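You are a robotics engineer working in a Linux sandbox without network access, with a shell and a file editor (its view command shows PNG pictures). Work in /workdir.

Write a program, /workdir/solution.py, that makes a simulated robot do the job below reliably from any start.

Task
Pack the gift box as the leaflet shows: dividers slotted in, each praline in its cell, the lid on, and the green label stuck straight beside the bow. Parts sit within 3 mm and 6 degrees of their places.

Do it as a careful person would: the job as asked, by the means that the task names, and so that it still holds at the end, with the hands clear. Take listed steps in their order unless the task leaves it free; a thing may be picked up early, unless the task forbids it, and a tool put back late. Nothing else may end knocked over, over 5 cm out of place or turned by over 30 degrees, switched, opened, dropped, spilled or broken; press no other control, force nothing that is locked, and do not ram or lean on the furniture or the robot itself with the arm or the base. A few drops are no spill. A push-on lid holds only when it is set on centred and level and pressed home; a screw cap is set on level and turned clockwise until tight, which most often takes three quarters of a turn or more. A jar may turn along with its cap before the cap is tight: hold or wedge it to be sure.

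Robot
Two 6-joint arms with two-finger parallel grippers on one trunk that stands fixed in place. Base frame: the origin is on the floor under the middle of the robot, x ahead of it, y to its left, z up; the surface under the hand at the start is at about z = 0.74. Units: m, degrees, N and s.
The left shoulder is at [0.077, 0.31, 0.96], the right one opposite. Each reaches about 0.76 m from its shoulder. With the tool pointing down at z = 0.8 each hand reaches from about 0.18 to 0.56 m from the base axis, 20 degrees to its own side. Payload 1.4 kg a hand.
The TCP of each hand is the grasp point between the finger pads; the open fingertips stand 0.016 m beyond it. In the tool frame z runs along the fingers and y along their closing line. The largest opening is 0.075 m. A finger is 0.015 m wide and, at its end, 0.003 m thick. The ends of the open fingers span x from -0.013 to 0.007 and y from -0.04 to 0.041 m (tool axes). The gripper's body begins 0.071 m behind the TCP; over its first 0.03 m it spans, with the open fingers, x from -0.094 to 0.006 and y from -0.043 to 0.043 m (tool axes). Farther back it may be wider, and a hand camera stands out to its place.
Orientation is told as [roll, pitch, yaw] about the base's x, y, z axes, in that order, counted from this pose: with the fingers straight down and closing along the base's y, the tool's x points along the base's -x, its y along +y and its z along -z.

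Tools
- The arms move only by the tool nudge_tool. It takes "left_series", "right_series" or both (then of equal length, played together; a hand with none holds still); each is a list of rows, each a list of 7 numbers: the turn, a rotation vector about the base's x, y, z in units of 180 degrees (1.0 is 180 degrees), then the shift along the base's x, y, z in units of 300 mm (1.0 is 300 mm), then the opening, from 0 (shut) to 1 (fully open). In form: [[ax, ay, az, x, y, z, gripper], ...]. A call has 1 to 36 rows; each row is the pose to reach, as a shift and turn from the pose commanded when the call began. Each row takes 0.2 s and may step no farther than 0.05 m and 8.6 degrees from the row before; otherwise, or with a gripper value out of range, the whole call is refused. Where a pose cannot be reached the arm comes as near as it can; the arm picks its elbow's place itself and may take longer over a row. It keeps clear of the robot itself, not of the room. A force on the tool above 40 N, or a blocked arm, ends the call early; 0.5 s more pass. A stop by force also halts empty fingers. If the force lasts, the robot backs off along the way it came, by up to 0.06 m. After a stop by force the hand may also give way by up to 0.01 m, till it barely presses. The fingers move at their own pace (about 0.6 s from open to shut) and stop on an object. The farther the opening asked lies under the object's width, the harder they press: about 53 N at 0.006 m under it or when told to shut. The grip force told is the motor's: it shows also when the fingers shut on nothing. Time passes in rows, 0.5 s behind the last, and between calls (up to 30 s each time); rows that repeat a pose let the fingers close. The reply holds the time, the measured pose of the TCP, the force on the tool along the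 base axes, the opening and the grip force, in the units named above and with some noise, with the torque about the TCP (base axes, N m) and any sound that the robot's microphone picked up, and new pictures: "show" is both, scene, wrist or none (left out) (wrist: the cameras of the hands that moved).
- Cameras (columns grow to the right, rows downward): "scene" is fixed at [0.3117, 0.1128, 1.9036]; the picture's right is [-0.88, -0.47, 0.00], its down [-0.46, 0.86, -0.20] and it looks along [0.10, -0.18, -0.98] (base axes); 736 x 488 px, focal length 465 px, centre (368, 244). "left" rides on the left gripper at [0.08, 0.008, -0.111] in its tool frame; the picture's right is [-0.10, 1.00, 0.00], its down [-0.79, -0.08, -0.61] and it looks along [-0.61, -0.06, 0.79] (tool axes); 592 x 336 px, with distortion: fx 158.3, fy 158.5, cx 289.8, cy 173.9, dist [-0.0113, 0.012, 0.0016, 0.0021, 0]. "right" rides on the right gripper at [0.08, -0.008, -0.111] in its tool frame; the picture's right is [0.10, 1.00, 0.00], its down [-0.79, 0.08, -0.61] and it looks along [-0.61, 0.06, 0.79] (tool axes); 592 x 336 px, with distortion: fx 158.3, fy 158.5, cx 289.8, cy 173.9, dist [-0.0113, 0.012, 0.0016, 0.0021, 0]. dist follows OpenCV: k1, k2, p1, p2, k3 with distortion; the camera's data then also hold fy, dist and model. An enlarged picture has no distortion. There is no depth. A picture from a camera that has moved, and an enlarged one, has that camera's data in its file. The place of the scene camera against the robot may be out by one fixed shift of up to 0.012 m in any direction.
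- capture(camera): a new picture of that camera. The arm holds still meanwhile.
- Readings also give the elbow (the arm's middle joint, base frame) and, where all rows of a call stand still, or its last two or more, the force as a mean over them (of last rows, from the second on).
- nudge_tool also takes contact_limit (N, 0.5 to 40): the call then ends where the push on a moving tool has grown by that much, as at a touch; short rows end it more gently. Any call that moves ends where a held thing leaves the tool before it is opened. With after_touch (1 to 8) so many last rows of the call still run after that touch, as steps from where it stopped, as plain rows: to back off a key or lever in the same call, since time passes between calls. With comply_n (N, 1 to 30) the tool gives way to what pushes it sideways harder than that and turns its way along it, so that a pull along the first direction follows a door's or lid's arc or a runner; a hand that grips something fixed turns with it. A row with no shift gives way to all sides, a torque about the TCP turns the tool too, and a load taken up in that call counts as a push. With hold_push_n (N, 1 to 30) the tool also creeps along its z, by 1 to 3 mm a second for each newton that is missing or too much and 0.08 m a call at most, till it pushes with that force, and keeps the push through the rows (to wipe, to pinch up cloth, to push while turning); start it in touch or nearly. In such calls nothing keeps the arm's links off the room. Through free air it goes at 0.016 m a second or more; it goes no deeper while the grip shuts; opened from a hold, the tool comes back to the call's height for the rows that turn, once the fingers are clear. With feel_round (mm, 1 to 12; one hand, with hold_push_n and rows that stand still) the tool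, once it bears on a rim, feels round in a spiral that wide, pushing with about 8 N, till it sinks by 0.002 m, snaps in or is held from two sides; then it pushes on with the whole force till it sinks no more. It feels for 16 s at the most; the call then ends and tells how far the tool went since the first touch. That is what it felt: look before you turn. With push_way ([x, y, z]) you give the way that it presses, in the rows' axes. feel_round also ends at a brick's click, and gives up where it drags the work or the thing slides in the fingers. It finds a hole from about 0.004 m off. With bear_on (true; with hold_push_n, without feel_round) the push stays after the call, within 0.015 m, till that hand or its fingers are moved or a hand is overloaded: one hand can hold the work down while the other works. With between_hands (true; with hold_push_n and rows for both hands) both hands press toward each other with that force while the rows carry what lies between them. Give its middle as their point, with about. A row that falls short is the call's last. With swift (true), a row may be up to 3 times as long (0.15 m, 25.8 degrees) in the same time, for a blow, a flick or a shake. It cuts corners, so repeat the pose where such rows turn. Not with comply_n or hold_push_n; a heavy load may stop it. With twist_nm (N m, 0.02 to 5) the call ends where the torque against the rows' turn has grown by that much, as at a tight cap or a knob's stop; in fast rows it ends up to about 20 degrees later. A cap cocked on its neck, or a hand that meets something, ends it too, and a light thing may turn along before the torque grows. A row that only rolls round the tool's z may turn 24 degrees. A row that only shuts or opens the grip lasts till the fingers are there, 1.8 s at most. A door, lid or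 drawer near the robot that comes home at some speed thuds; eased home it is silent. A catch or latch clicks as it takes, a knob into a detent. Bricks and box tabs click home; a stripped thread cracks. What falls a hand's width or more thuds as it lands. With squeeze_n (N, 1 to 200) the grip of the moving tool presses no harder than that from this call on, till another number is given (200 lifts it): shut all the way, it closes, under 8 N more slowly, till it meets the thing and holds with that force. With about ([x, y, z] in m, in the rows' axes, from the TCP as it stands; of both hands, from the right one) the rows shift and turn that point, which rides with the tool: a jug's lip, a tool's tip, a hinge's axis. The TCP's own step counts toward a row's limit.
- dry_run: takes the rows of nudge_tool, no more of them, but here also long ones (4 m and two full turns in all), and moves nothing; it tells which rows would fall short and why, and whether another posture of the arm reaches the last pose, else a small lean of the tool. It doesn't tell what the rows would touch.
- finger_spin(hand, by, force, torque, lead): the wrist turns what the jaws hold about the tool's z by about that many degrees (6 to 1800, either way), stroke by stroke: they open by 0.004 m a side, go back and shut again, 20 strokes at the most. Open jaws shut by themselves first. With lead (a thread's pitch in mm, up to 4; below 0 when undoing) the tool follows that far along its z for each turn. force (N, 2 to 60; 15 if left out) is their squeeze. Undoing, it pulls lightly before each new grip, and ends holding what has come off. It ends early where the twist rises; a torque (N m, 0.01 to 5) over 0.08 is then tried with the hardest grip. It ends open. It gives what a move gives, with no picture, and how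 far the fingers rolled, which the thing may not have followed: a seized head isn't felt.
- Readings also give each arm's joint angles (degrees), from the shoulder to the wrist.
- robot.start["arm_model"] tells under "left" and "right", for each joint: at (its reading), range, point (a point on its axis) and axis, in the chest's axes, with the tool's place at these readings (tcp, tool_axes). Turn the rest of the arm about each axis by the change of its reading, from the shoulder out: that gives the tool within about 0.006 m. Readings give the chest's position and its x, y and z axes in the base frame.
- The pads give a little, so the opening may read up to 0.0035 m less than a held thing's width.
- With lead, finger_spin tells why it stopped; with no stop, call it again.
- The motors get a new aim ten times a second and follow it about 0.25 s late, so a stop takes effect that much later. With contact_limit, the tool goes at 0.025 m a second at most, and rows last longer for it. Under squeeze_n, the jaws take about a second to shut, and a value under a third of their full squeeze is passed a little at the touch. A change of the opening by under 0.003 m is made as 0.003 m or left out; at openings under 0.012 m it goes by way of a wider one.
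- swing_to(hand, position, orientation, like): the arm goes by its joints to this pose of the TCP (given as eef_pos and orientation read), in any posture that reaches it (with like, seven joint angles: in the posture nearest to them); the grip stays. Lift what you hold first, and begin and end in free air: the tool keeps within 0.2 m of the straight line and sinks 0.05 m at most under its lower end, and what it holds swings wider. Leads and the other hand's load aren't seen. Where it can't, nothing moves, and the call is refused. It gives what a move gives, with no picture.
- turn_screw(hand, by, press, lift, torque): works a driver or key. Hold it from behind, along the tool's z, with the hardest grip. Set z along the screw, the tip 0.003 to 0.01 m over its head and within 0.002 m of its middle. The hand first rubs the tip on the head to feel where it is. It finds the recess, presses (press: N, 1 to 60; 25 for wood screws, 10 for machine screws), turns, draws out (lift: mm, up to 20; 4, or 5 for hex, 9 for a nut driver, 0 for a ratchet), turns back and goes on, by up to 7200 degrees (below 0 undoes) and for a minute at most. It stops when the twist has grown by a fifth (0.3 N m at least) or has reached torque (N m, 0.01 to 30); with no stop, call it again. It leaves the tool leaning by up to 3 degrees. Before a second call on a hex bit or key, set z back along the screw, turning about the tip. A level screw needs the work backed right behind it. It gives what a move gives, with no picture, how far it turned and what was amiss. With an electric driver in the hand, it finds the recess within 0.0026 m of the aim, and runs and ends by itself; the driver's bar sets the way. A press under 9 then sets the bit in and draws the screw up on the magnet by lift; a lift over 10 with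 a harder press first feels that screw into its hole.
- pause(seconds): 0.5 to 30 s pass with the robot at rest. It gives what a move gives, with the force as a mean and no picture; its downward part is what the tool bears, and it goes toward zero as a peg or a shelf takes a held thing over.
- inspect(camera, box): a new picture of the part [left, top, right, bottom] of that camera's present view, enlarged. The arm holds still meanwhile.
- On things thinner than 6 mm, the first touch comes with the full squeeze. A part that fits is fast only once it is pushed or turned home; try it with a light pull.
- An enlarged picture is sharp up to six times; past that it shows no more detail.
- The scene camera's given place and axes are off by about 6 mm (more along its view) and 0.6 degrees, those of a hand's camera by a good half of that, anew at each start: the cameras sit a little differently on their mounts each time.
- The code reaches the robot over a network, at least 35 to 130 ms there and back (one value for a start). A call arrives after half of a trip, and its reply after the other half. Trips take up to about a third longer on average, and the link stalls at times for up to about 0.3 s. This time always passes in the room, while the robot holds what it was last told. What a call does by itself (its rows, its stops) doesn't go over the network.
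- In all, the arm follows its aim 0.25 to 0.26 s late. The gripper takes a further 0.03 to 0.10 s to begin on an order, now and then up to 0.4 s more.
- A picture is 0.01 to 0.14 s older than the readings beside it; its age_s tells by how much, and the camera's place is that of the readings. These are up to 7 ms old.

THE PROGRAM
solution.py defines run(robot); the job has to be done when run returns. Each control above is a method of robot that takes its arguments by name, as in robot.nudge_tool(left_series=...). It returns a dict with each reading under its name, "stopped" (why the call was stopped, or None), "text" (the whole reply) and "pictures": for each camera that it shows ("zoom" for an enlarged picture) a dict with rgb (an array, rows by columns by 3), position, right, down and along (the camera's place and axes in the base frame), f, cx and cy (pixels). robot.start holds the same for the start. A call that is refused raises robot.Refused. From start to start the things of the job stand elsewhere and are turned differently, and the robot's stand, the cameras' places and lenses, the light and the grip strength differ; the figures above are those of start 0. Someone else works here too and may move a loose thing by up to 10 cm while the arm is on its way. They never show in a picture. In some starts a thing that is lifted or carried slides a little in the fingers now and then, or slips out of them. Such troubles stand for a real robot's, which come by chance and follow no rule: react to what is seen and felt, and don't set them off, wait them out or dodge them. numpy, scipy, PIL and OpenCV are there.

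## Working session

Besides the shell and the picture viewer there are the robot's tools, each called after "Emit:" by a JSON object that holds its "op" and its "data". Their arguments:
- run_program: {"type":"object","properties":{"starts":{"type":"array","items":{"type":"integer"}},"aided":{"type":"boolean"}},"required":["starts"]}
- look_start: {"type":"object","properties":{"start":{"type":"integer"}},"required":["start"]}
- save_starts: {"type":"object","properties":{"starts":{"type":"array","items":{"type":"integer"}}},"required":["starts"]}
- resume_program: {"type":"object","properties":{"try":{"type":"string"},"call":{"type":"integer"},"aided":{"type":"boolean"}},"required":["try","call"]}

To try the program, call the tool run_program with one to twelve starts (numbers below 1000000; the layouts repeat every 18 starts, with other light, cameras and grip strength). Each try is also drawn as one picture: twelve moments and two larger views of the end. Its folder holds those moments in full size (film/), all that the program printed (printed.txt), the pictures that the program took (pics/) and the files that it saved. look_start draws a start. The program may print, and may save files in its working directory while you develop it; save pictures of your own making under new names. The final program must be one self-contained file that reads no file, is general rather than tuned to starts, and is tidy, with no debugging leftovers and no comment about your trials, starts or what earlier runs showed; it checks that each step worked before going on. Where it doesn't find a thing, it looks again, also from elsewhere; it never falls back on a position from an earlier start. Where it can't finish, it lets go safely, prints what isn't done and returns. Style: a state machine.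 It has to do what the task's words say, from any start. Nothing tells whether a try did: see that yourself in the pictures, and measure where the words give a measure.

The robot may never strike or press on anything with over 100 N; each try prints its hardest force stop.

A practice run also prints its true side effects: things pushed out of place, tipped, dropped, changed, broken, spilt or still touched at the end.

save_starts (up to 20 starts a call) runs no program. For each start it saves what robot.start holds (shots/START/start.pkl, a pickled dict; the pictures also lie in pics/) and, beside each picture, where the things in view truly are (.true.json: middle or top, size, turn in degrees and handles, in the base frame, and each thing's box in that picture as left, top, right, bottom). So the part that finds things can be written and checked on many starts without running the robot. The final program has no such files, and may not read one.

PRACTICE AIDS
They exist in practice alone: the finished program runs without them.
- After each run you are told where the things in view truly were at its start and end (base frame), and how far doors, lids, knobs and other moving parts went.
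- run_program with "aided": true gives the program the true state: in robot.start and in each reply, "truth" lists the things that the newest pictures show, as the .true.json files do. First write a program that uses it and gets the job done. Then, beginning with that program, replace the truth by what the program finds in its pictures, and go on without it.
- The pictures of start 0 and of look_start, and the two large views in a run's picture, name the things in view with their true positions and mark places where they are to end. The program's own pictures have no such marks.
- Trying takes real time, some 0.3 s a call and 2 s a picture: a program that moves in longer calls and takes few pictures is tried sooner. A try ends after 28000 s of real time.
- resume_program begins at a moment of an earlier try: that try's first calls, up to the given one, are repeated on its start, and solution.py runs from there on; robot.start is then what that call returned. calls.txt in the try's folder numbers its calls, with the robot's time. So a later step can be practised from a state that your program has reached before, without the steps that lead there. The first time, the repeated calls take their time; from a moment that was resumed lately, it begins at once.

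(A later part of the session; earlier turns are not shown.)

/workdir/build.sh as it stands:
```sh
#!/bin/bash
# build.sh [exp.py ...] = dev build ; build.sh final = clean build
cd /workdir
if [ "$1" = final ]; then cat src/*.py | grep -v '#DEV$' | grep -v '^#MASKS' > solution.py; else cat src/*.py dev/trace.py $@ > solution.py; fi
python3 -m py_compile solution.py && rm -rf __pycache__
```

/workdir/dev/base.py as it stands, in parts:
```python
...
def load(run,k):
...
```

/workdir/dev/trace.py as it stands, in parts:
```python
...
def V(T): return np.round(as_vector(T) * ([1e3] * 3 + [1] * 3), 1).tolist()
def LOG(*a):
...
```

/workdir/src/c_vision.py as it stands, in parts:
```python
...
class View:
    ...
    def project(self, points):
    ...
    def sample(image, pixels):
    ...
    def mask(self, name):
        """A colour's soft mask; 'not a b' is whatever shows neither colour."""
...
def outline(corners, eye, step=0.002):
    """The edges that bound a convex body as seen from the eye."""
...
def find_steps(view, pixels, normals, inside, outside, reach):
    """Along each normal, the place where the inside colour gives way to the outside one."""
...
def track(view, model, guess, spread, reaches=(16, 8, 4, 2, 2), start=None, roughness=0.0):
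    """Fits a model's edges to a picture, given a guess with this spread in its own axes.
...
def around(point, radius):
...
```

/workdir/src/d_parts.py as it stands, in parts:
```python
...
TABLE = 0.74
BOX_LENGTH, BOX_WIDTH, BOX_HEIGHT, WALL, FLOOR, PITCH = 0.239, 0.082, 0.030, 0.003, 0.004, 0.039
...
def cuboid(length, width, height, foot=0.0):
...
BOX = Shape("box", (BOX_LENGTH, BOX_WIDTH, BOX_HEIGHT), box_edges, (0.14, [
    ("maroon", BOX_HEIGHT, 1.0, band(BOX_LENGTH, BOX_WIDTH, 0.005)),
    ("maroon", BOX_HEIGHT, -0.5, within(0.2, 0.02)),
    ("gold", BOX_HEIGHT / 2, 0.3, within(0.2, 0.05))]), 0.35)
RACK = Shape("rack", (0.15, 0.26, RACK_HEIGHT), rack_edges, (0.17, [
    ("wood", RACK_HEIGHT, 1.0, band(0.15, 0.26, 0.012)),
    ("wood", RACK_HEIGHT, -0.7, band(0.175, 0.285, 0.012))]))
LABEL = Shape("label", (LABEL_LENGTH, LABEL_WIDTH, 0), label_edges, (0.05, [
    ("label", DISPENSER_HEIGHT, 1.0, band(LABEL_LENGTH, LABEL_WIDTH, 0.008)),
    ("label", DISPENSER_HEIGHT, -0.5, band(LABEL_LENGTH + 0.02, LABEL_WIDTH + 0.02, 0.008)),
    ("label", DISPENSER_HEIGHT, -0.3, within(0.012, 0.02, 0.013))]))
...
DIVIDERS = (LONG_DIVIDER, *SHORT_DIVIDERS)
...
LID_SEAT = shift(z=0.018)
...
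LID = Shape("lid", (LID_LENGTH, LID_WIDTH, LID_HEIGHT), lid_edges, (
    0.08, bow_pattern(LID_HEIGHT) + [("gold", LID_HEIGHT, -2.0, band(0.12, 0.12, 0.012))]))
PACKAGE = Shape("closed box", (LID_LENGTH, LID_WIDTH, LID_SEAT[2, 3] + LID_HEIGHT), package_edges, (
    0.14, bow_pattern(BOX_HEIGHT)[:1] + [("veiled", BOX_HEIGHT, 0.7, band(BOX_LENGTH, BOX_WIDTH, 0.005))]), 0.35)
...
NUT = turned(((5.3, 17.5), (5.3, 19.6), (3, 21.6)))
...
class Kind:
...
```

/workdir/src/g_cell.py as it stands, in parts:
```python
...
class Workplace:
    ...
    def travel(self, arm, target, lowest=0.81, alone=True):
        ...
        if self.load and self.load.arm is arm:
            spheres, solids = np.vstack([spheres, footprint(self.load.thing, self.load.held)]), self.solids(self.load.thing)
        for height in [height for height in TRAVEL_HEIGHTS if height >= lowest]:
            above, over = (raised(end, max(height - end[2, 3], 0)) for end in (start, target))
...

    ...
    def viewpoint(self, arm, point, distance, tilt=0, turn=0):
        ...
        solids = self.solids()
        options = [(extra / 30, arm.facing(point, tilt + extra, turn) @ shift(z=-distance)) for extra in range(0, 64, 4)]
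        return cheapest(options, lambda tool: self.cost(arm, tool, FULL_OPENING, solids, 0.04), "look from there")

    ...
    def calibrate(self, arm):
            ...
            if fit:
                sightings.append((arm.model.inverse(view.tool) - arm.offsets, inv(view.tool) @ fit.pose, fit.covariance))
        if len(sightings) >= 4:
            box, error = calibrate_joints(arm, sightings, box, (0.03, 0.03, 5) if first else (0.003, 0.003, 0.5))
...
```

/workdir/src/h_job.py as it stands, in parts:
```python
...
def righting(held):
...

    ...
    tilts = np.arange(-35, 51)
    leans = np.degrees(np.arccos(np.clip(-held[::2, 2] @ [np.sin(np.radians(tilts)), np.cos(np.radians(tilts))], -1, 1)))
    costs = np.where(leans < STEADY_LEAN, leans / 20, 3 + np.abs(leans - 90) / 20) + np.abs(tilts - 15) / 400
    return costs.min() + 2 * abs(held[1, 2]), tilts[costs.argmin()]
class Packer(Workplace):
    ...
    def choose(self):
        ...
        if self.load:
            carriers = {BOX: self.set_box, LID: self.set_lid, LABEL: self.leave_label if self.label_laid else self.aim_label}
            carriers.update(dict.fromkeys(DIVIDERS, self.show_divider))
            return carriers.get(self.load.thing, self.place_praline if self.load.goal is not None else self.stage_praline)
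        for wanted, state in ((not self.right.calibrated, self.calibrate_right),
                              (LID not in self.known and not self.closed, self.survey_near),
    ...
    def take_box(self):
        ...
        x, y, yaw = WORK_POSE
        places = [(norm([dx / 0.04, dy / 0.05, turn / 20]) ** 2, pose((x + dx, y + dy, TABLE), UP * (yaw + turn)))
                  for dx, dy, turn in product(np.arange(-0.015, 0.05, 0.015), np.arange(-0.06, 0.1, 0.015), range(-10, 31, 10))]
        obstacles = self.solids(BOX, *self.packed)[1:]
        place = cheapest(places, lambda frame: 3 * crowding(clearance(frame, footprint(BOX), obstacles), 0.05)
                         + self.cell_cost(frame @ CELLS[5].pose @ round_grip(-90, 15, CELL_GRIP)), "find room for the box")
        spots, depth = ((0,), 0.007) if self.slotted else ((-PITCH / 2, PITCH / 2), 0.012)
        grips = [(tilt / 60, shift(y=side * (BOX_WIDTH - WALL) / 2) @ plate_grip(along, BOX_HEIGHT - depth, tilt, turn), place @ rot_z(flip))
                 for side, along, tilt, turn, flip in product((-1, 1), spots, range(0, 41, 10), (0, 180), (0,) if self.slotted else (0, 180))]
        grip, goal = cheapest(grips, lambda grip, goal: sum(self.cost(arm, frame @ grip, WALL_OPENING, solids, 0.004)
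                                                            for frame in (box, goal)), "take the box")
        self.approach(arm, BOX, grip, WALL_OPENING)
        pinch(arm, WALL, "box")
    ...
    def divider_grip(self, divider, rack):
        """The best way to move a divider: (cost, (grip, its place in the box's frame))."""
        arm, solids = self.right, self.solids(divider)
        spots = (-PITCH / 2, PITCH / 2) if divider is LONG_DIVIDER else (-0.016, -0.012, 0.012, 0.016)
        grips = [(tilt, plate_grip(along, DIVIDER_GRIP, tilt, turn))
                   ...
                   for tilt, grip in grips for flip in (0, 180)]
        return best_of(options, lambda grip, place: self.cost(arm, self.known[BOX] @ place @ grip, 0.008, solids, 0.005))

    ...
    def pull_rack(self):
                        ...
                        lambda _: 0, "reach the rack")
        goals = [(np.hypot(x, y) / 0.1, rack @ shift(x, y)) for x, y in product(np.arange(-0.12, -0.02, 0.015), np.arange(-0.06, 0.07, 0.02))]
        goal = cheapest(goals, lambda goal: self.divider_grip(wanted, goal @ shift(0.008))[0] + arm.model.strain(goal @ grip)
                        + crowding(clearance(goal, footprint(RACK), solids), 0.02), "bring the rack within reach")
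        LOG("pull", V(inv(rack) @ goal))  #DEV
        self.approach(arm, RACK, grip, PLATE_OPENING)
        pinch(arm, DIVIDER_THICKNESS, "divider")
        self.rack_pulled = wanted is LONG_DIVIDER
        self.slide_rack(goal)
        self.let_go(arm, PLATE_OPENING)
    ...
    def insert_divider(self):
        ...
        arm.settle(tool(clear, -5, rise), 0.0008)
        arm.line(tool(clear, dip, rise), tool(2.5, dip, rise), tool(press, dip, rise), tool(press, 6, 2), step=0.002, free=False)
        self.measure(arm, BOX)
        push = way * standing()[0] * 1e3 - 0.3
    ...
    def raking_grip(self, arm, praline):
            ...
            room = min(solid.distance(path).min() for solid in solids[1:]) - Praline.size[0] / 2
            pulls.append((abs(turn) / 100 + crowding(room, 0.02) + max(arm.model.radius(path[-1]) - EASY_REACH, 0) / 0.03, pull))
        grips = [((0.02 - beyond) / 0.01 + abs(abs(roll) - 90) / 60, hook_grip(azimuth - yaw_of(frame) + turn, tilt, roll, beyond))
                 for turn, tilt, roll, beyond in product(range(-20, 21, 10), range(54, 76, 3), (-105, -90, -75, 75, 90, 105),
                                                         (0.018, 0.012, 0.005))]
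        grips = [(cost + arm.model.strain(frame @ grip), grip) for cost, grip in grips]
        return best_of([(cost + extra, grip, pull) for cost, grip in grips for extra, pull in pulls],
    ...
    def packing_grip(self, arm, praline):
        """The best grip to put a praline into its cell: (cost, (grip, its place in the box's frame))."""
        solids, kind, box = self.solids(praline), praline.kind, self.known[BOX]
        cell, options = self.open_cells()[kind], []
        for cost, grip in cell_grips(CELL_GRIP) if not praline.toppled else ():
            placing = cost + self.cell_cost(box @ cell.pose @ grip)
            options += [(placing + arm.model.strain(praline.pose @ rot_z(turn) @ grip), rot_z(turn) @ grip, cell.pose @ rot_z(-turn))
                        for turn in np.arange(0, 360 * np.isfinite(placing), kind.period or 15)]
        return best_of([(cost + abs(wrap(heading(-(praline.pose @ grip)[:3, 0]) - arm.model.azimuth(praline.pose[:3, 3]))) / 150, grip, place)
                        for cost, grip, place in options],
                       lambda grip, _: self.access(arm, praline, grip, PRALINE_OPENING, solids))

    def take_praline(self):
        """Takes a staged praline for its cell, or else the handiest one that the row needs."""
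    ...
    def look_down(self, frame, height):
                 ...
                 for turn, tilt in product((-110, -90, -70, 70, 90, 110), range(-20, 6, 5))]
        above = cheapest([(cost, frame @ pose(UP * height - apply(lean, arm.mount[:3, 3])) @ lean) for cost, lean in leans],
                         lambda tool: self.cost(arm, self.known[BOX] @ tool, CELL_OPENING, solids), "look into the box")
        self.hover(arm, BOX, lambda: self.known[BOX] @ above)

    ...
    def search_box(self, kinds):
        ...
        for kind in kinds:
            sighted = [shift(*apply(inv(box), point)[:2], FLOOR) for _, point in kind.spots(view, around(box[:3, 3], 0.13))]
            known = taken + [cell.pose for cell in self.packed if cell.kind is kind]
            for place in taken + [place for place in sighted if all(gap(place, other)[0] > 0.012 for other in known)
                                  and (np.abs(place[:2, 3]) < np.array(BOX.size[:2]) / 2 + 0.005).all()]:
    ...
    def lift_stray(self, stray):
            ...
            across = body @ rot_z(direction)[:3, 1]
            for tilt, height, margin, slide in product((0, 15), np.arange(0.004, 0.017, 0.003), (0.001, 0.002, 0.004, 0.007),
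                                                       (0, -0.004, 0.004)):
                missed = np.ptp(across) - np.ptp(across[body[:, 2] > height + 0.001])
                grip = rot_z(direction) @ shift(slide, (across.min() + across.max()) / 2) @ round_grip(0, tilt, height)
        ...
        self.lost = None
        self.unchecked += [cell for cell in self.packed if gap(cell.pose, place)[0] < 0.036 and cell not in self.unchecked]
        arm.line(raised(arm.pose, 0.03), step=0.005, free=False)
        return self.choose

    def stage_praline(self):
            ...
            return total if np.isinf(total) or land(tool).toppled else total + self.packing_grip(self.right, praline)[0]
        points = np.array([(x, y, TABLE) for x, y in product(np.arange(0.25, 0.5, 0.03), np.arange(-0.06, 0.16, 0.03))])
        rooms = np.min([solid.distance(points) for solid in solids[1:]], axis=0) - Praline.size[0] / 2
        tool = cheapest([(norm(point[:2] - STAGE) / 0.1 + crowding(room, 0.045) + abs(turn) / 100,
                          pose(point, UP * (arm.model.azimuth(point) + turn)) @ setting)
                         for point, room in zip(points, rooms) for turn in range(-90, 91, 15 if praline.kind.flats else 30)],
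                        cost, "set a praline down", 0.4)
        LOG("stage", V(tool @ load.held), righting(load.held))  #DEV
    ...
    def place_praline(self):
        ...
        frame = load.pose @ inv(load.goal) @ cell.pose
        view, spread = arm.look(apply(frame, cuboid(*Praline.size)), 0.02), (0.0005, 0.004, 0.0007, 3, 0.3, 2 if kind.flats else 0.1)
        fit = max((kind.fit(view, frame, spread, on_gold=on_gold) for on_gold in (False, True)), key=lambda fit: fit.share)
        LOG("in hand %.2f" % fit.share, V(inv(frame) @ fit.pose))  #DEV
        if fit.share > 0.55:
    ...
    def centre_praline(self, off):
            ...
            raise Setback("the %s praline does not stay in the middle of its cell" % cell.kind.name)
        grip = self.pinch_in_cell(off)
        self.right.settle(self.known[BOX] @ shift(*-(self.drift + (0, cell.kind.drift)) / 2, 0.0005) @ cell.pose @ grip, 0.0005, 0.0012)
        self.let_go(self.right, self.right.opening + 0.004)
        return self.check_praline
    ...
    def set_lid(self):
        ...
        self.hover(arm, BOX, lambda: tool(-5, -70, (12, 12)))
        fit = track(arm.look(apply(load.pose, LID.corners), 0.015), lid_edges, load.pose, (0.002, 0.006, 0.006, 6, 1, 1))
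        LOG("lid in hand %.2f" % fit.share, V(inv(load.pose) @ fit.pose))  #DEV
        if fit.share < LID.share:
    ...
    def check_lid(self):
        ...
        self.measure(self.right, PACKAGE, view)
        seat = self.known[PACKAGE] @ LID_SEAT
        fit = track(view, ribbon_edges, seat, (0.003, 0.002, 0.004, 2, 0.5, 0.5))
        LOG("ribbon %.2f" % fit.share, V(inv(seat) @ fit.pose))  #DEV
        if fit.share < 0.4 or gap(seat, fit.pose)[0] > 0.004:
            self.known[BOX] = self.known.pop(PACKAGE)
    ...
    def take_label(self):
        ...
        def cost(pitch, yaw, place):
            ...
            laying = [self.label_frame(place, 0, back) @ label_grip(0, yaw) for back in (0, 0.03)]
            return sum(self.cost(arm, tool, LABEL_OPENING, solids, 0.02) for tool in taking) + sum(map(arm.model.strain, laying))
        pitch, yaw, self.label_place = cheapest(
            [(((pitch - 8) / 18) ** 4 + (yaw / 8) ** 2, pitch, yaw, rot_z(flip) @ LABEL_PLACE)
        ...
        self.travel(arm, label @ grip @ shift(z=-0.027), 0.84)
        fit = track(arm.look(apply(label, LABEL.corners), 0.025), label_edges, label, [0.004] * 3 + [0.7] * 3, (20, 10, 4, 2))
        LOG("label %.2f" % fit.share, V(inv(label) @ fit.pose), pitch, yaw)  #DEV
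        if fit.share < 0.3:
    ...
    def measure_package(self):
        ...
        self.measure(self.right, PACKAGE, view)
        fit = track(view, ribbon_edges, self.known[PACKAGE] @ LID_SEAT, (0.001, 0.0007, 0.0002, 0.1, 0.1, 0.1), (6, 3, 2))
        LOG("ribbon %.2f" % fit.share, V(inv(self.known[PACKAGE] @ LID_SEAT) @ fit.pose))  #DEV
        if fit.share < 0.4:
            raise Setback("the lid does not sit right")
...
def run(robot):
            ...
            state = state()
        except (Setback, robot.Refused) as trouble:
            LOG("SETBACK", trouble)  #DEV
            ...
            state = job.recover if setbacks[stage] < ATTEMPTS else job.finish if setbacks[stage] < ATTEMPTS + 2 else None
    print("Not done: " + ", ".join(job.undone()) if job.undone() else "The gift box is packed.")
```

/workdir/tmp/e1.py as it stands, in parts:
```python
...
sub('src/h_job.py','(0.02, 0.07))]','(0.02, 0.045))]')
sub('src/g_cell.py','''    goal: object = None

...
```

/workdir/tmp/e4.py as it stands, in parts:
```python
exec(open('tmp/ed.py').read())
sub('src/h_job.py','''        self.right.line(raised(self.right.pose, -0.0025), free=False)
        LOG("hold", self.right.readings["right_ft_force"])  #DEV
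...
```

```bash
cd /workdir && python - <<'EOF'
exec(open('tmp/ed.py').read())
J='src/h_job.py'
sub(J,'''    leans = np.degrees(np.arccos(np.clip(-held[::2, 2] @ [np.sin(np.radians(tilts)), np.cos(np.radians(tilts))], -1, 1)))
''','''    uprights = -held[::2, 2] @ [np.sin(np.radians(tilts)), np.cos(np.radians(tilts))]
    leans = np.degrees(np.arccos(np.clip(uprights, -1, 1)))
''')
sub(J,'''            carriers = {BOX: self.set_box, LID: self.set_lid, LABEL: self.leave_label if self.label_laid else self.aim_label}
            carriers.update(dict.fromkeys(DIVIDERS, self.show_divider))
            return carriers.get(self.load.thing, self.place_praline if self.load.goal is not None else self.stage_praline)
''','''            if isinstance(self.load.thing, Praline):
                return self.stage_praline if self.load.goal is None else self.place_praline
            return {BOX: self.set_box, LID: self.set_lid, **dict.fromkeys(DIVIDERS, self.show_divider),
                    LABEL: self.leave_label if self.label_laid else self.aim_label}[self.load.thing]
''')
sub(J,'''        places = [(norm([dx / 0.04, dy / 0.05, turn / 20]) ** 2, pose((x + dx, y + dy, TABLE), UP * (yaw + turn)))
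                  for dx, dy, turn in product(np.arange(-0.015, 0.05, 0.015), np.arange(-0.06, 0.1, 0.015), range(-10, 31, 10))]
        obstacles = self.solids(BOX, *self.packed)[1:]
        place = cheapest(places, lambda frame: 3 * crowding(clearance(frame, footprint(BOX), obstacles), 0.05)
                         + self.cell_cost(frame @ CELLS[5].pose @ round_grip(-90, 15, CELL_GRIP)), "find room for the box")
        spots, depth = ((0,), 0.007) if self.slotted else ((-PITCH / 2, PITCH / 2), 0.012)
        grips = [(tilt / 60, shift(y=side * (BOX_WIDTH - WALL) / 2) @ plate_grip(along, BOX_HEIGHT - depth, tilt, turn), place @ rot_z(flip))
                 for side, along, tilt, turn, flip in product((-1, 1), spots, range(0, 41, 10), (0, 180), (0,) if self.slotted else (0, 180))]
''','''        places = [(norm([dx / 0.04, dy / 0.05, turn / 20]) ** 2, pose((x + dx, y + dy, TABLE), UP * (yaw + turn)))
                  for dx in np.arange(-0.015, 0.05, 0.015) for dy in np.arange(-0.06, 0.1, 0.015)
                  for turn in range(-10, 31, 10)]
        obstacles, nearest_cell = self.solids(BOX, *self.packed)[1:], CELLS[5].pose @ round_grip(-90, 15, CELL_GRIP)
        place = cheapest(places, lambda frame: 3 * crowding(clearance(frame, footprint(BOX), obstacles), 0.05)
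                         + self.cell_cost(frame @ nearest_cell), "find room for the box")
        spots, depth, flips = ((0,), 0.007, (0,)) if self.slotted else ((-PITCH / 2, PITCH / 2), 0.012, (0, 180))
        walls = [shift(y=side * (BOX_WIDTH - WALL) / 2) for side in (-1, 1)]
        grips = [(tilt / 60, wall @ plate_grip(along, BOX_HEIGHT - depth, tilt, turn), place @ rot_z(flip))
                 for wall, along, tilt, turn, flip in product(walls, spots, range(0, 41, 10), (0, 180), flips)]
''')
sub(J,'''        arm, solids = self.right, self.solids(divider)
        spots =''','''        arm, box, solids = self.right, self.known[BOX], self.solids(divider)
        spots =''')
sub(J,"self.cost(arm, self.known[BOX] @ place @ grip, 0.008, solids, 0.005))","self.cost(arm, box @ place @ grip, 0.008, solids, 0.005))")
sub(J,'''        goals = [(np.hypot(x, y) / 0.1, rack @ shift(x, y)) for x, y in product(np.arange(-0.12, -0.02, 0.015), np.arange(-0.06, 0.07, 0.02))]
        goal = cheapest(goals, lambda goal: self.divider_grip(wanted, goal @ shift(0.008))[0] + arm.model.strain(goal @ grip)
                        + crowding(clearance(goal, footprint(RACK), solids), 0.02), "bring the rack within reach")
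''','''        goals = [(np.hypot(x, y) / 0.1, rack @ shift(x, y))
                 for x, y in product(np.arange(-0.12, -0.02, 0.015), np.arange(-0.06, 0.07, 0.02))]

        def cost(goal):
            return (self.divider_grip(wanted, goal @ shift(0.008))[0] + arm.model.strain(goal @ grip)
                    + crowding(clearance(goal, footprint(RACK), solids), 0.02))
        goal = cheapest(goals, cost, "bring the rack within reach")
''')
sub(J,'''        arm.line(tool(clear, dip, rise), tool(2.5, dip, rise), tool(press, dip, rise), tool(press, 6, 2), step=0.002, free=False)
''','''        arm.line(*(tool(push, dip, rise) for push in (clear, 2.5, press)), tool(press, 6, 2), step=0.002, free=False)
''')
sub(J,'''            pulls.append((abs(turn) / 100 + crowding(room, 0.02) + max(arm.model.radius(path[-1]) - EASY_REACH, 0) / 0.03, pull))
        grips = [((0.02 - beyond) / 0.01 + abs(abs(roll) - 90) / 60, hook_grip(azimuth - yaw_of(frame) + turn, tilt, roll, beyond))
                 for turn, tilt, roll, beyond in product(range(-20, 21, 10), range(54, 76, 3), (-105, -90, -75, 75, 90, 105),
                                                         (0.018, 0.012, 0.005))]
''','''            too_far = max(arm.model.radius(path[-1]) - EASY_REACH, 0)
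            pulls.append((abs(turn) / 100 + crowding(room, 0.02) + too_far / 0.03, pull))
        radial = azimuth - yaw_of(frame)
        grips = [((0.02 - beyond) / 0.01 + abs(abs(roll) - 90) / 60, hook_grip(radial + turn, tilt, roll, beyond))
                 for turn, tilt, roll, beyond in product(range(-20, 21, 10), range(54, 76, 3),
                                                         (-105, -90, -75, 75, 90, 105), (0.018, 0.012, 0.005))]
''')
between(J,'''        solids, kind, box = self.solids(praline), praline.kind, self.known[BOX]
''','''    def take_praline(self):''','''        solids, kind, box = self.solids(praline), praline.kind, self.known[BOX]
        cell, azimuth, options = self.open_cells()[kind], arm.model.azimuth(praline.pose[:3, 3]), []
        for cost, grip in cell_grips(CELL_GRIP) if not praline.toppled else ():
            placing = cost + self.cell_cost(box @ cell.pose @ grip)
            for turn in np.arange(0, 360, kind.period or 15) if np.isfinite(placing) else ():
                tool = praline.pose @ rot_z(turn) @ grip
                taking = arm.model.strain(tool) + abs(wrap(heading(-tool[:3, 0]) - azimuth)) / 150
                options.append((placing + taking, rot_z(turn) @ grip, cell.pose @ rot_z(-turn)))
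        return best_of(options, lambda grip, _: self.access(arm, praline, grip, PRALINE_OPENING, solids))

''')
sub(J,'''        above = cheapest([(cost, frame @ pose(UP * height - apply(lean, arm.mount[:3, 3])) @ lean) for cost, lean in leans],
                         lambda tool: self.cost(arm, self.known[BOX] @ tool, CELL_OPENING, solids), "look into the box")
''','''        tools = [(cost, frame @ pose(UP * height - apply(lean, arm.mount[:3, 3])) @ lean) for cost, lean in leans]
        above = cheapest(tools, lambda tool: self.cost(arm, self.known[BOX] @ tool, CELL_OPENING, solids),
                         "look into the box")
''')
sub(J,'''            sighted = [shift(*apply(inv(box), point)[:2], FLOOR) for _, point in kind.spots(view, around(box[:3, 3], 0.13))]
''','''            sighted = [shift(*apply(inv(box), point)[:2], FLOOR)
                       for _, point in kind.spots(view, around(box[:3, 3], 0.13))]
''')
sub(J,'''            for tilt, height, margin, slide in product((0, 15), np.arange(0.004, 0.017, 0.003), (0.001, 0.002, 0.004, 0.007),
                                                       (0, -0.004, 0.004)):
''','''            for tilt, height, margin, slide in product((0, 15), np.arange(0.004, 0.017, 0.003),
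                                                       (0.001, 0.002, 0.004, 0.007), (0, -0.004, 0.004)):
''')
sub(J,'''        self.unchecked += [cell for cell in self.packed if gap(cell.pose, place)[0] < 0.036 and cell not in self.unchecked]
''','''        self.unchecked += [cell for cell in self.packed
                           if gap(cell.pose, place)[0] < 0.036 and cell not in self.unchecked]
''')
sub(J,'''        points = np.array([(x, y, TABLE) for x, y in product(np.arange(0.25, 0.5, 0.03), np.arange(-0.06, 0.16, 0.03))])
''','''        points = np.array(list(product(np.arange(0.25, 0.5, 0.03), np.arange(-0.06, 0.16, 0.03), [TABLE])))
        turns = range(-90, 91, 15 if praline.kind.flats else 30)
''')
sub(J,'''for point, room in zip(points, rooms) for turn in range(-90, 91, 15 if praline.kind.flats else 30)],
                        cost, "set a praline down", 0.4)''','''for point, room in zip(points, rooms) for turn in turns], cost, "set a praline down", 0.4)''')
sub(J,'''        view, spread = arm.look(apply(frame, cuboid(*Praline.size)), 0.02), (0.0005, 0.004, 0.0007, 3, 0.3, 2 if kind.flats else 0.1)
        fit = max((kind.fit(view, frame, spread, on_gold=on_gold) for on_gold in (False, True)), key=lambda fit: fit.share)
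''','''        view = arm.look(apply(frame, cuboid(*Praline.size)), 0.02)
        spread = (0.0005, 0.004, 0.0007, 3, 0.3, 2 if kind.flats else 0.1)
        fit = max((kind.fit(view, frame, spread, on_gold=gold) for gold in (False, True)), key=lambda fit: fit.share)
''')
sub(J,'''        grip = self.pinch_in_cell(off)
        self.right.settle(self.known[BOX] @ shift(*-(self.drift + (0, cell.kind.drift)) / 2, 0.0005) @ cell.pose @ grip, 0.0005, 0.0012)
''','''        grip, aim = self.pinch_in_cell(off), shift(*-(self.drift + (0, cell.kind.drift)) / 2, 0.0005)
        self.right.settle(self.known[BOX] @ aim @ cell.pose @ grip, 0.0005, 0.0012)
''')
sub(J,'''        fit = track(arm.look(apply(load.pose, LID.corners), 0.015), lid_edges, load.pose, (0.002, 0.006, 0.006, 6, 1, 1))
''','''        view = arm.look(apply(load.pose, LID.corners), 0.015)
        fit = track(view, lid_edges, load.pose, (0.002, 0.006, 0.006, 6, 1, 1))
''')
sub(J,'''            return sum(self.cost(arm, tool, LABEL_OPENING, solids, 0.02) for tool in taking) + sum(map(arm.model.strain, laying))
''','''            return (sum(self.cost(arm, tool, LABEL_OPENING, solids, 0.02) for tool in taking)
                    + sum(map(arm.model.strain, laying)))
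''')
sub(J,'''        fit = track(arm.look(apply(label, LABEL.corners), 0.025), label_edges, label, [0.004] * 3 + [0.7] * 3, (20, 10, 4, 2))
''','''        view = arm.look(apply(label, LABEL.corners), 0.025)
        fit = track(view, label_edges, label, [0.004] * 3 + [0.7] * 3, (20, 10, 4, 2))
''')
sub(J,'''        fit = track(view, ribbon_edges, self.known[PACKAGE] @ LID_SEAT, (0.001, 0.0007, 0.0002, 0.1, 0.1, 0.1), (6, 3, 2))
        LOG("ribbon %.2f" % fit.share, V(inv(self.known[PACKAGE] @ LID_SEAT) @ fit.pose))  #DEV
''','''        seat = self.known[PACKAGE] @ LID_SEAT
        fit = track(view, ribbon_edges, seat, (0.001, 0.0007, 0.0002, 0.1, 0.1, 0.1), (6, 3, 2))
        LOG("ribbon %.2f" % fit.share, V(inv(seat) @ fit.pose))  #DEV
''')
between(J,'''        except (Setback, robot.Refused) as trouble:''','''"The gift box is packed.")''','''        except (Setback, robot.Refused, np.linalg.LinAlgError) as trouble:
            LOG("SETBACK", trouble)  #DEV
            stage = len(job.undone())
            setbacks[stage] += 1
            if setbacks[stage] == ATTEMPTS:
                print("Giving up:", trouble)
            if setbacks[stage] < ATTEMPTS:
                state = job.recover
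            else:
                state = job.finish if setbacks[stage] < ATTEMPTS + 2 else None
    missing = [step + " (%d times)" % count * (count > 1) for step, count in Counter(job.undone()).items()]
    print("Not done: " + ", ".join(missing) if missing else ''')
G='src/g_cell.py'
sub(G,'''            spheres, solids = np.vstack([spheres, footprint(self.load.thing, self.load.held)]), self.solids(self.load.thing)
''','''            spheres = np.vstack([spheres, footprint(self.load.thing, self.load.held)])
            solids = self.solids(self.load.thing)
''')
sub(G,'''        options = [(extra / 30, arm.facing(point, tilt + extra, turn) @ shift(z=-distance)) for extra in range(0, 64, 4)]
''','''        options = [(more / 30, arm.facing(point, tilt + more, turn) @ shift(z=-distance)) for more in range(0, 64, 4)]
''')
sub(G,'''                sightings.append((arm.model.inverse(view.tool) - arm.offsets, inv(view.tool) @ fit.pose, fit.covariance))
''','''                joints = arm.model.inverse(view.tool) - arm.offsets
                sightings.append((joints, inv(view.tool) @ fit.pose, fit.covariance))
''')
EOF
tail -12 src/h_job.py; cat tmp/ed.py; sed -n 64,71p src/c_vision.py; sed -n 154,160p src/c_vision.py; sed -n '233,236p;254,257p;269,273p' src/d_parts.py
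```

```text
        except (Setback, robot.Refused, np.linalg.LinAlgError) as trouble:
            LOG("SETBACK", trouble)  #DEV
            stage = len(job.undone())
            setbacks[stage] += 1
            if setbacks[stage] == ATTEMPTS:
                print("Giving up:", trouble)
            if setbacks[stage] < ATTEMPTS:
                state = job.recover
            else:
                state = job.finish if setbacks[stage] < ATTEMPTS + 2 else None
    missing = [step + " (%d times)" % count * (count > 1) for step, count in Counter(job.undone()).items()]
    print("Not done: " + ", ".join(missing) if missing else "The gift box is packed.")
def sub(path, old, new, count=1):
    path='/workdir/'+path; s=open(path).read(); assert old in s, (path, old); open(path,'w').write(s.replace(old,new,count))
def between(path, start, end, new):
    path='/workdir/'+path; s=open(path).read(); i=s.index(start); j=s.index(end,i) if end else len(s); open(path,'w').write(s[:i]+new+s[j:])
        return self.masks[name]

    def tinted(self, ranges):
        """How well each pixel lies within a colour's ranges."""
        mask = 1.0
        for image, (low, high), soft in zip((self.u, self.v, self.light, self.warmth), ranges, (0.03, 0.03, 0.03, 0.01)):
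            mask = mask * ramp(image, low - soft, low + soft) * ramp(-image, -high - soft, -high + soft)
        return mask
            pixels, ahead, inward = (view.pixels(apply(seen, rows[:, :3] + 1e-4 * step))
                                     for step in (0, rows[:, 3:6], unit(rows[:, 6:9])))
            normals = unit(ahead - pixels)[:, ::-1] * [1, -1]
            normals *= np.sign(((pixels - inward) * normals).sum(1))[:, None]
            found, good = find_steps(view, pixels, normals, view.mask(inside), view.mask(outside), max(reach, 1.5 * tolerance))
            shown = view.holds(pixels, 4) & (view.sample(view.clear, pixels[None])[0] > 0.5)
            matches.append(np.hstack([rows[:, :3], found, normals])[good & shown])
                break
        best = max(fits, key=lambda fit: fit.share)
        sighted = [blob for _, blob in self.blobs(view, around(point, 0.02))] + [best.pose[:3, 3] if best.share > 0.2 else point]
        middle = in_line(sighted[0] + UP * 0.012, heights[0] + 0.013)

        def top(image, frame, radius):
            return view.sample(image, view.project(apply(frame, np.stack([radius * x, radius * y, 0 * x + 0.0208], -1))))
        if self.nut and tilt_of(fit.pose) > STEADY_LEAN:

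        def patch(eye):
            return [(outline(NUT, eye, 0.0005), "brown", "not brown") if by_nut else (outline(self.body, eye, 0.001), *colours)]

        def exact(eye):
```

```bash
cd /workdir && python - <<'EOF'
exec(open('tmp/ed.py').read())
J='src/h_job.py'
sub(J,'''    missing = [step + " (%d times)" % count * (count > 1) for step, count in Counter(job.undone()).items()]
    print("Not done: " + ", ".join(missing) if missing else''','''    undone = [step if count == 1 else "%s (%d times)" % (step, count) for step, count in Counter(job.undone()).items()]
    print("Not done: " + ", ".join(undone) if undone else''')
C='src/c_vision.py'; D='src/d_parts.py'
sub(C,'''        mask = 1.0
        for image, (low, high), soft in zip((self.u, self.v, self.light, self.warmth), ranges, (0.03, 0.03, 0.03, 0.01)):
''','''        mask, images = 1.0, (self.u, self.v, self.light, self.warmth)
        for image, (low, high), soft in zip(images, ranges, (0.03, 0.03, 0.03, 0.01)):
''')
sub(C,'''            found, good = find_steps(view, pixels, normals, view.mask(inside), view.mask(outside), max(reach, 1.5 * tolerance))
''','''            found, good = find_steps(view, pixels, normals, view.mask(inside), view.mask(outside),
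                                     max(reach, 1.5 * tolerance))
''')
sub(D,'''        sighted = [blob for _, blob in self.blobs(view, around(point, 0.02))] + [best.pose[:3, 3] if best.share > 0.2 else point]
''','''        sighted = [blob for _, blob in self.blobs(view, around(point, 0.02))]
        sighted.append(best.pose[:3, 3] if best.share > 0.2 else point)
''')
sub(D,'''            return view.sample(image, view.project(apply(frame, np.stack([radius * x, radius * y, 0 * x + 0.0208], -1))))
''','''            points = np.stack([radius * x, radius * y, np.full_like(x, 0.0208)], -1)
            return view.sample(image, view.project(apply(frame, points)))
''')
sub(D,'''            return [(outline(NUT, eye, 0.0005), "brown", "not brown") if by_nut else (outline(self.body, eye, 0.001), *colours)]
''','''            if by_nut:
                return [(outline(NUT, eye, 0.0005), "brown", "not brown")]
            return [(outline(self.body, eye, 0.001), *colours)]
''')
EOF
awk 'length>120 && !/#DEV$/ {print FILENAME":"FNR": "length}' src/*.py; sed -n 1,135p src/d_parts.py
```

```text
# ---------------------------------------------------------------------------- the parts

TABLE = 0.74
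BOX_LENGTH, BOX_WIDTH, BOX_HEIGHT, WALL, FLOOR, PITCH = 0.239, 0.082, 0.030, 0.003, 0.004, 0.039
DIVIDER_HEIGHT, DIVIDER_THICKNESS, RACK_HEIGHT = 0.016, 0.002, 0.010
LABEL_LENGTH, LABEL_WIDTH, DISPENSER_HEIGHT = 0.06, 0.05, 0.076


@dataclass(eq=False)
class Shape:
    """A kind of thing. Its frame lies in the middle of its underside."""
    name: str
    size: tuple
    edges: callable
    pattern: tuple = None
    share: float = 0.45

    @cached_property
    def corners(self):
        return cuboid(*self.size)


def cuboid(length, width, height, foot=0.0):
    return np.array([(x * length / 2, y * width / 2, foot + z * height)
                     for x in (-1, 1) for y in (-1, 1) for z in (0, 1)])


def hand_bodies(opening):
    """Corner points of the convex pieces of the two fingers, in the tool's frame."""
    levels = [[(x, opening / 2 + y, z) for x in (0.006, back) for y in (0, thickness)]
              for z, back, thickness in FINGER_SECTIONS]
    return [np.array(a + b) * [1, side, 1] for side in (-1, 1) for a, b in zip(levels, levels[1:])]


def finger_edges(_eye):
    """The outline of the fully open fingertips, in the tool's frame."""
    rows = []
    for side in (-1, 1):
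        y = FULL_OPENING / 2
        for start, end, inward, step in (
                ((0.006, y + 0.0034, 0.013), (0.006, y + 0.0068, -0.006), (0, -1, 0), 0.001),
                ((0.005, y, 0.0156), (-0.004, y, 0.0156), (0, 1, 0), 0.001),
                ((-0.0062, y, 0.0141), (-0.017, y, 0.0023), (0, 1, 0), 0.001),
                ((0.006, y + 0.0016, 0.016), (0.006, y + 0.0024, 0.016), (0, 0, -1), 0.0004)):
            rows.append(edge(*np.array([start, end, inward]) * [1, side, 1], step, 0))
    return [(np.vstack(rows), "hand", "not hand")]


def pinching_edges(eye):
    """The outline of the nearer fingertip on a thin plate, as seen from the side."""
    y = np.sign(eye[1]) * 0.003
    corners = np.array([(0.006, y, -0.02), (0.006, y, FINGERTIP), (-0.005, y, FINGERTIP), (-0.029, y, -0.009)])
    return [(np.vstack([edge(a, b, corners.mean(0) - a, 0.0007, 0.0015) for a, b in zip(corners, corners[1:])]),
             "hand", "not hand")]


def box_edges(eye):
    """The box's outline, the inner edge of its rim and the borders of its golden floor."""
    outer, rims, floor, rim = [outline(BOX.corners, eye)], [], [], UP * BOX_HEIGHT
    for k in range(4):
        out, along = rot_z(90 * k)[:3, :2].T

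        def side(a, b, height, inward):
            return edge(out * a - along * b + height, out * a + along * b + height, inward)
        a, b = np.roll([BOX_LENGTH / 2 - WALL, BOX_WIDTH / 2 - WALL], k)
        if eye @ out > a:
            floor.append(side(a, b, rim, out))
            continue
        if eye @ out < a - 0.15 * eye[2]:
            rims.append(side(a, b, rim, -UP))
        rows = side(a, b, UP * FLOOR, out)
        sight = rows[:, :3] + (eye - rows[:, :3]) * (BOX_HEIGHT - FLOOR) / (eye[2] - FLOOR)
        shown = (np.abs(sight[:, :2]) < [BOX_LENGTH / 2 - WALL, BOX_WIDTH / 2 - WALL]).all(1)
        floor.append(rows[shown & (np.abs(wrap(rows[:, :3] @ along, PITCH)) > 0.008)])
    return [(np.vstack(rows), inside, outside) for rows, inside, outside in (
        (outer, "maroon", "not maroon"), (rims, "lining", "not lining"), (floor, "reddish", "gold")) if rows]


def rack_edges(eye):
    return [(outline(RACK.corners, eye), "wood", "not wood gold")]


def label_edges(eye):
    return [(outline(LABEL.corners, eye, 0.001), "label", "not label")]


def label_front_edges(_eye):
    """The label's far edge and the sides next to it, in a frame on that edge."""
    half = LABEL_WIDTH / 2
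    rows = [edge((-0.012, y, 0), (0, y, 0), (0, -y, 0), 0.0005, 0.001) for y in (-half, half)]
    return [(np.vstack(rows + [edge((0, -half, 0), (0, half, 0), (-1, 0, 0), 0.001)]), "label", "not label")]


BOX = Shape("box", (BOX_LENGTH, BOX_WIDTH, BOX_HEIGHT), box_edges, (0.14, [
    ("maroon", BOX_HEIGHT, 1.0, band(BOX_LENGTH, BOX_WIDTH, 0.005)),
    ("maroon", BOX_HEIGHT, -0.5, within(0.2, 0.02)),
    ("gold", BOX_HEIGHT / 2, 0.3, within(0.2, 0.05))]), 0.35)
RACK = Shape("rack", (0.15, 0.26, RACK_HEIGHT), rack_edges, (0.17, [
    ("wood", RACK_HEIGHT, 1.0, band(0.15, 0.26, 0.012)),
    ("wood", RACK_HEIGHT, -0.7, band(0.175, 0.285, 0.012))]))
LABEL = Shape("label", (LABEL_LENGTH, LABEL_WIDTH, 0), label_edges, (0.05, [
    ("label", DISPENSER_HEIGHT, 1.0, band(LABEL_LENGTH, LABEL_WIDTH, 0.008)),
    ("label", DISPENSER_HEIGHT, -0.5, band(LABEL_LENGTH + 0.02, LABEL_WIDTH + 0.02, 0.008)),
    ("label", DISPENSER_HEIGHT, -0.3, within(0.012, 0.02, 0.013))]))


@dataclass(eq=False)
class Divider:
    """A divider with its slot in the rack's frame and its place in the box's frame."""
    length: float
    slot: np.ndarray
    place: np.ndarray

    @property
    def size(self):
        return self.length, DIVIDER_THICKNESS, DIVIDER_HEIGHT

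    def edges(self, eye):
        return [(outline(cuboid(*self.size), eye, 0.001), "gold", "not gold")]


LONG_DIVIDER = Divider(0.232, pose((0.054, 0, FLOOR), UP * 90), shift(z=FLOOR))
SHORT_DIVIDERS = [Divider(0.075, shift(-0.029, 0.05 * k, FLOOR), pose((-PITCH * k, 0, FLOOR), UP * 90))
                  for k in (0, 1, -1, 2, -2)]
DIVIDERS = (LONG_DIVIDER, *SHORT_DIVIDERS)

LID_LENGTH, LID_WIDTH, LID_HEIGHT, LID_WALL, RIBBON, BOW = 0.244, 0.087, 0.015, 0.002, 0.016, 0.061
LID_SEAT = shift(z=0.018)


def ribbon_edges(eye):
    """The lid's ribbon, from the bow down to the foot of the nearer side."""
    near, half, top = np.sign(eye[1]) * (LID_WIDTH / 2 + 0.0008), RIBBON / 2, LID_HEIGHT + 0.0005
```

```bash
cd /workdir && rm -f dev/resume.txt && ./build.sh
```

```text
(no output)
```

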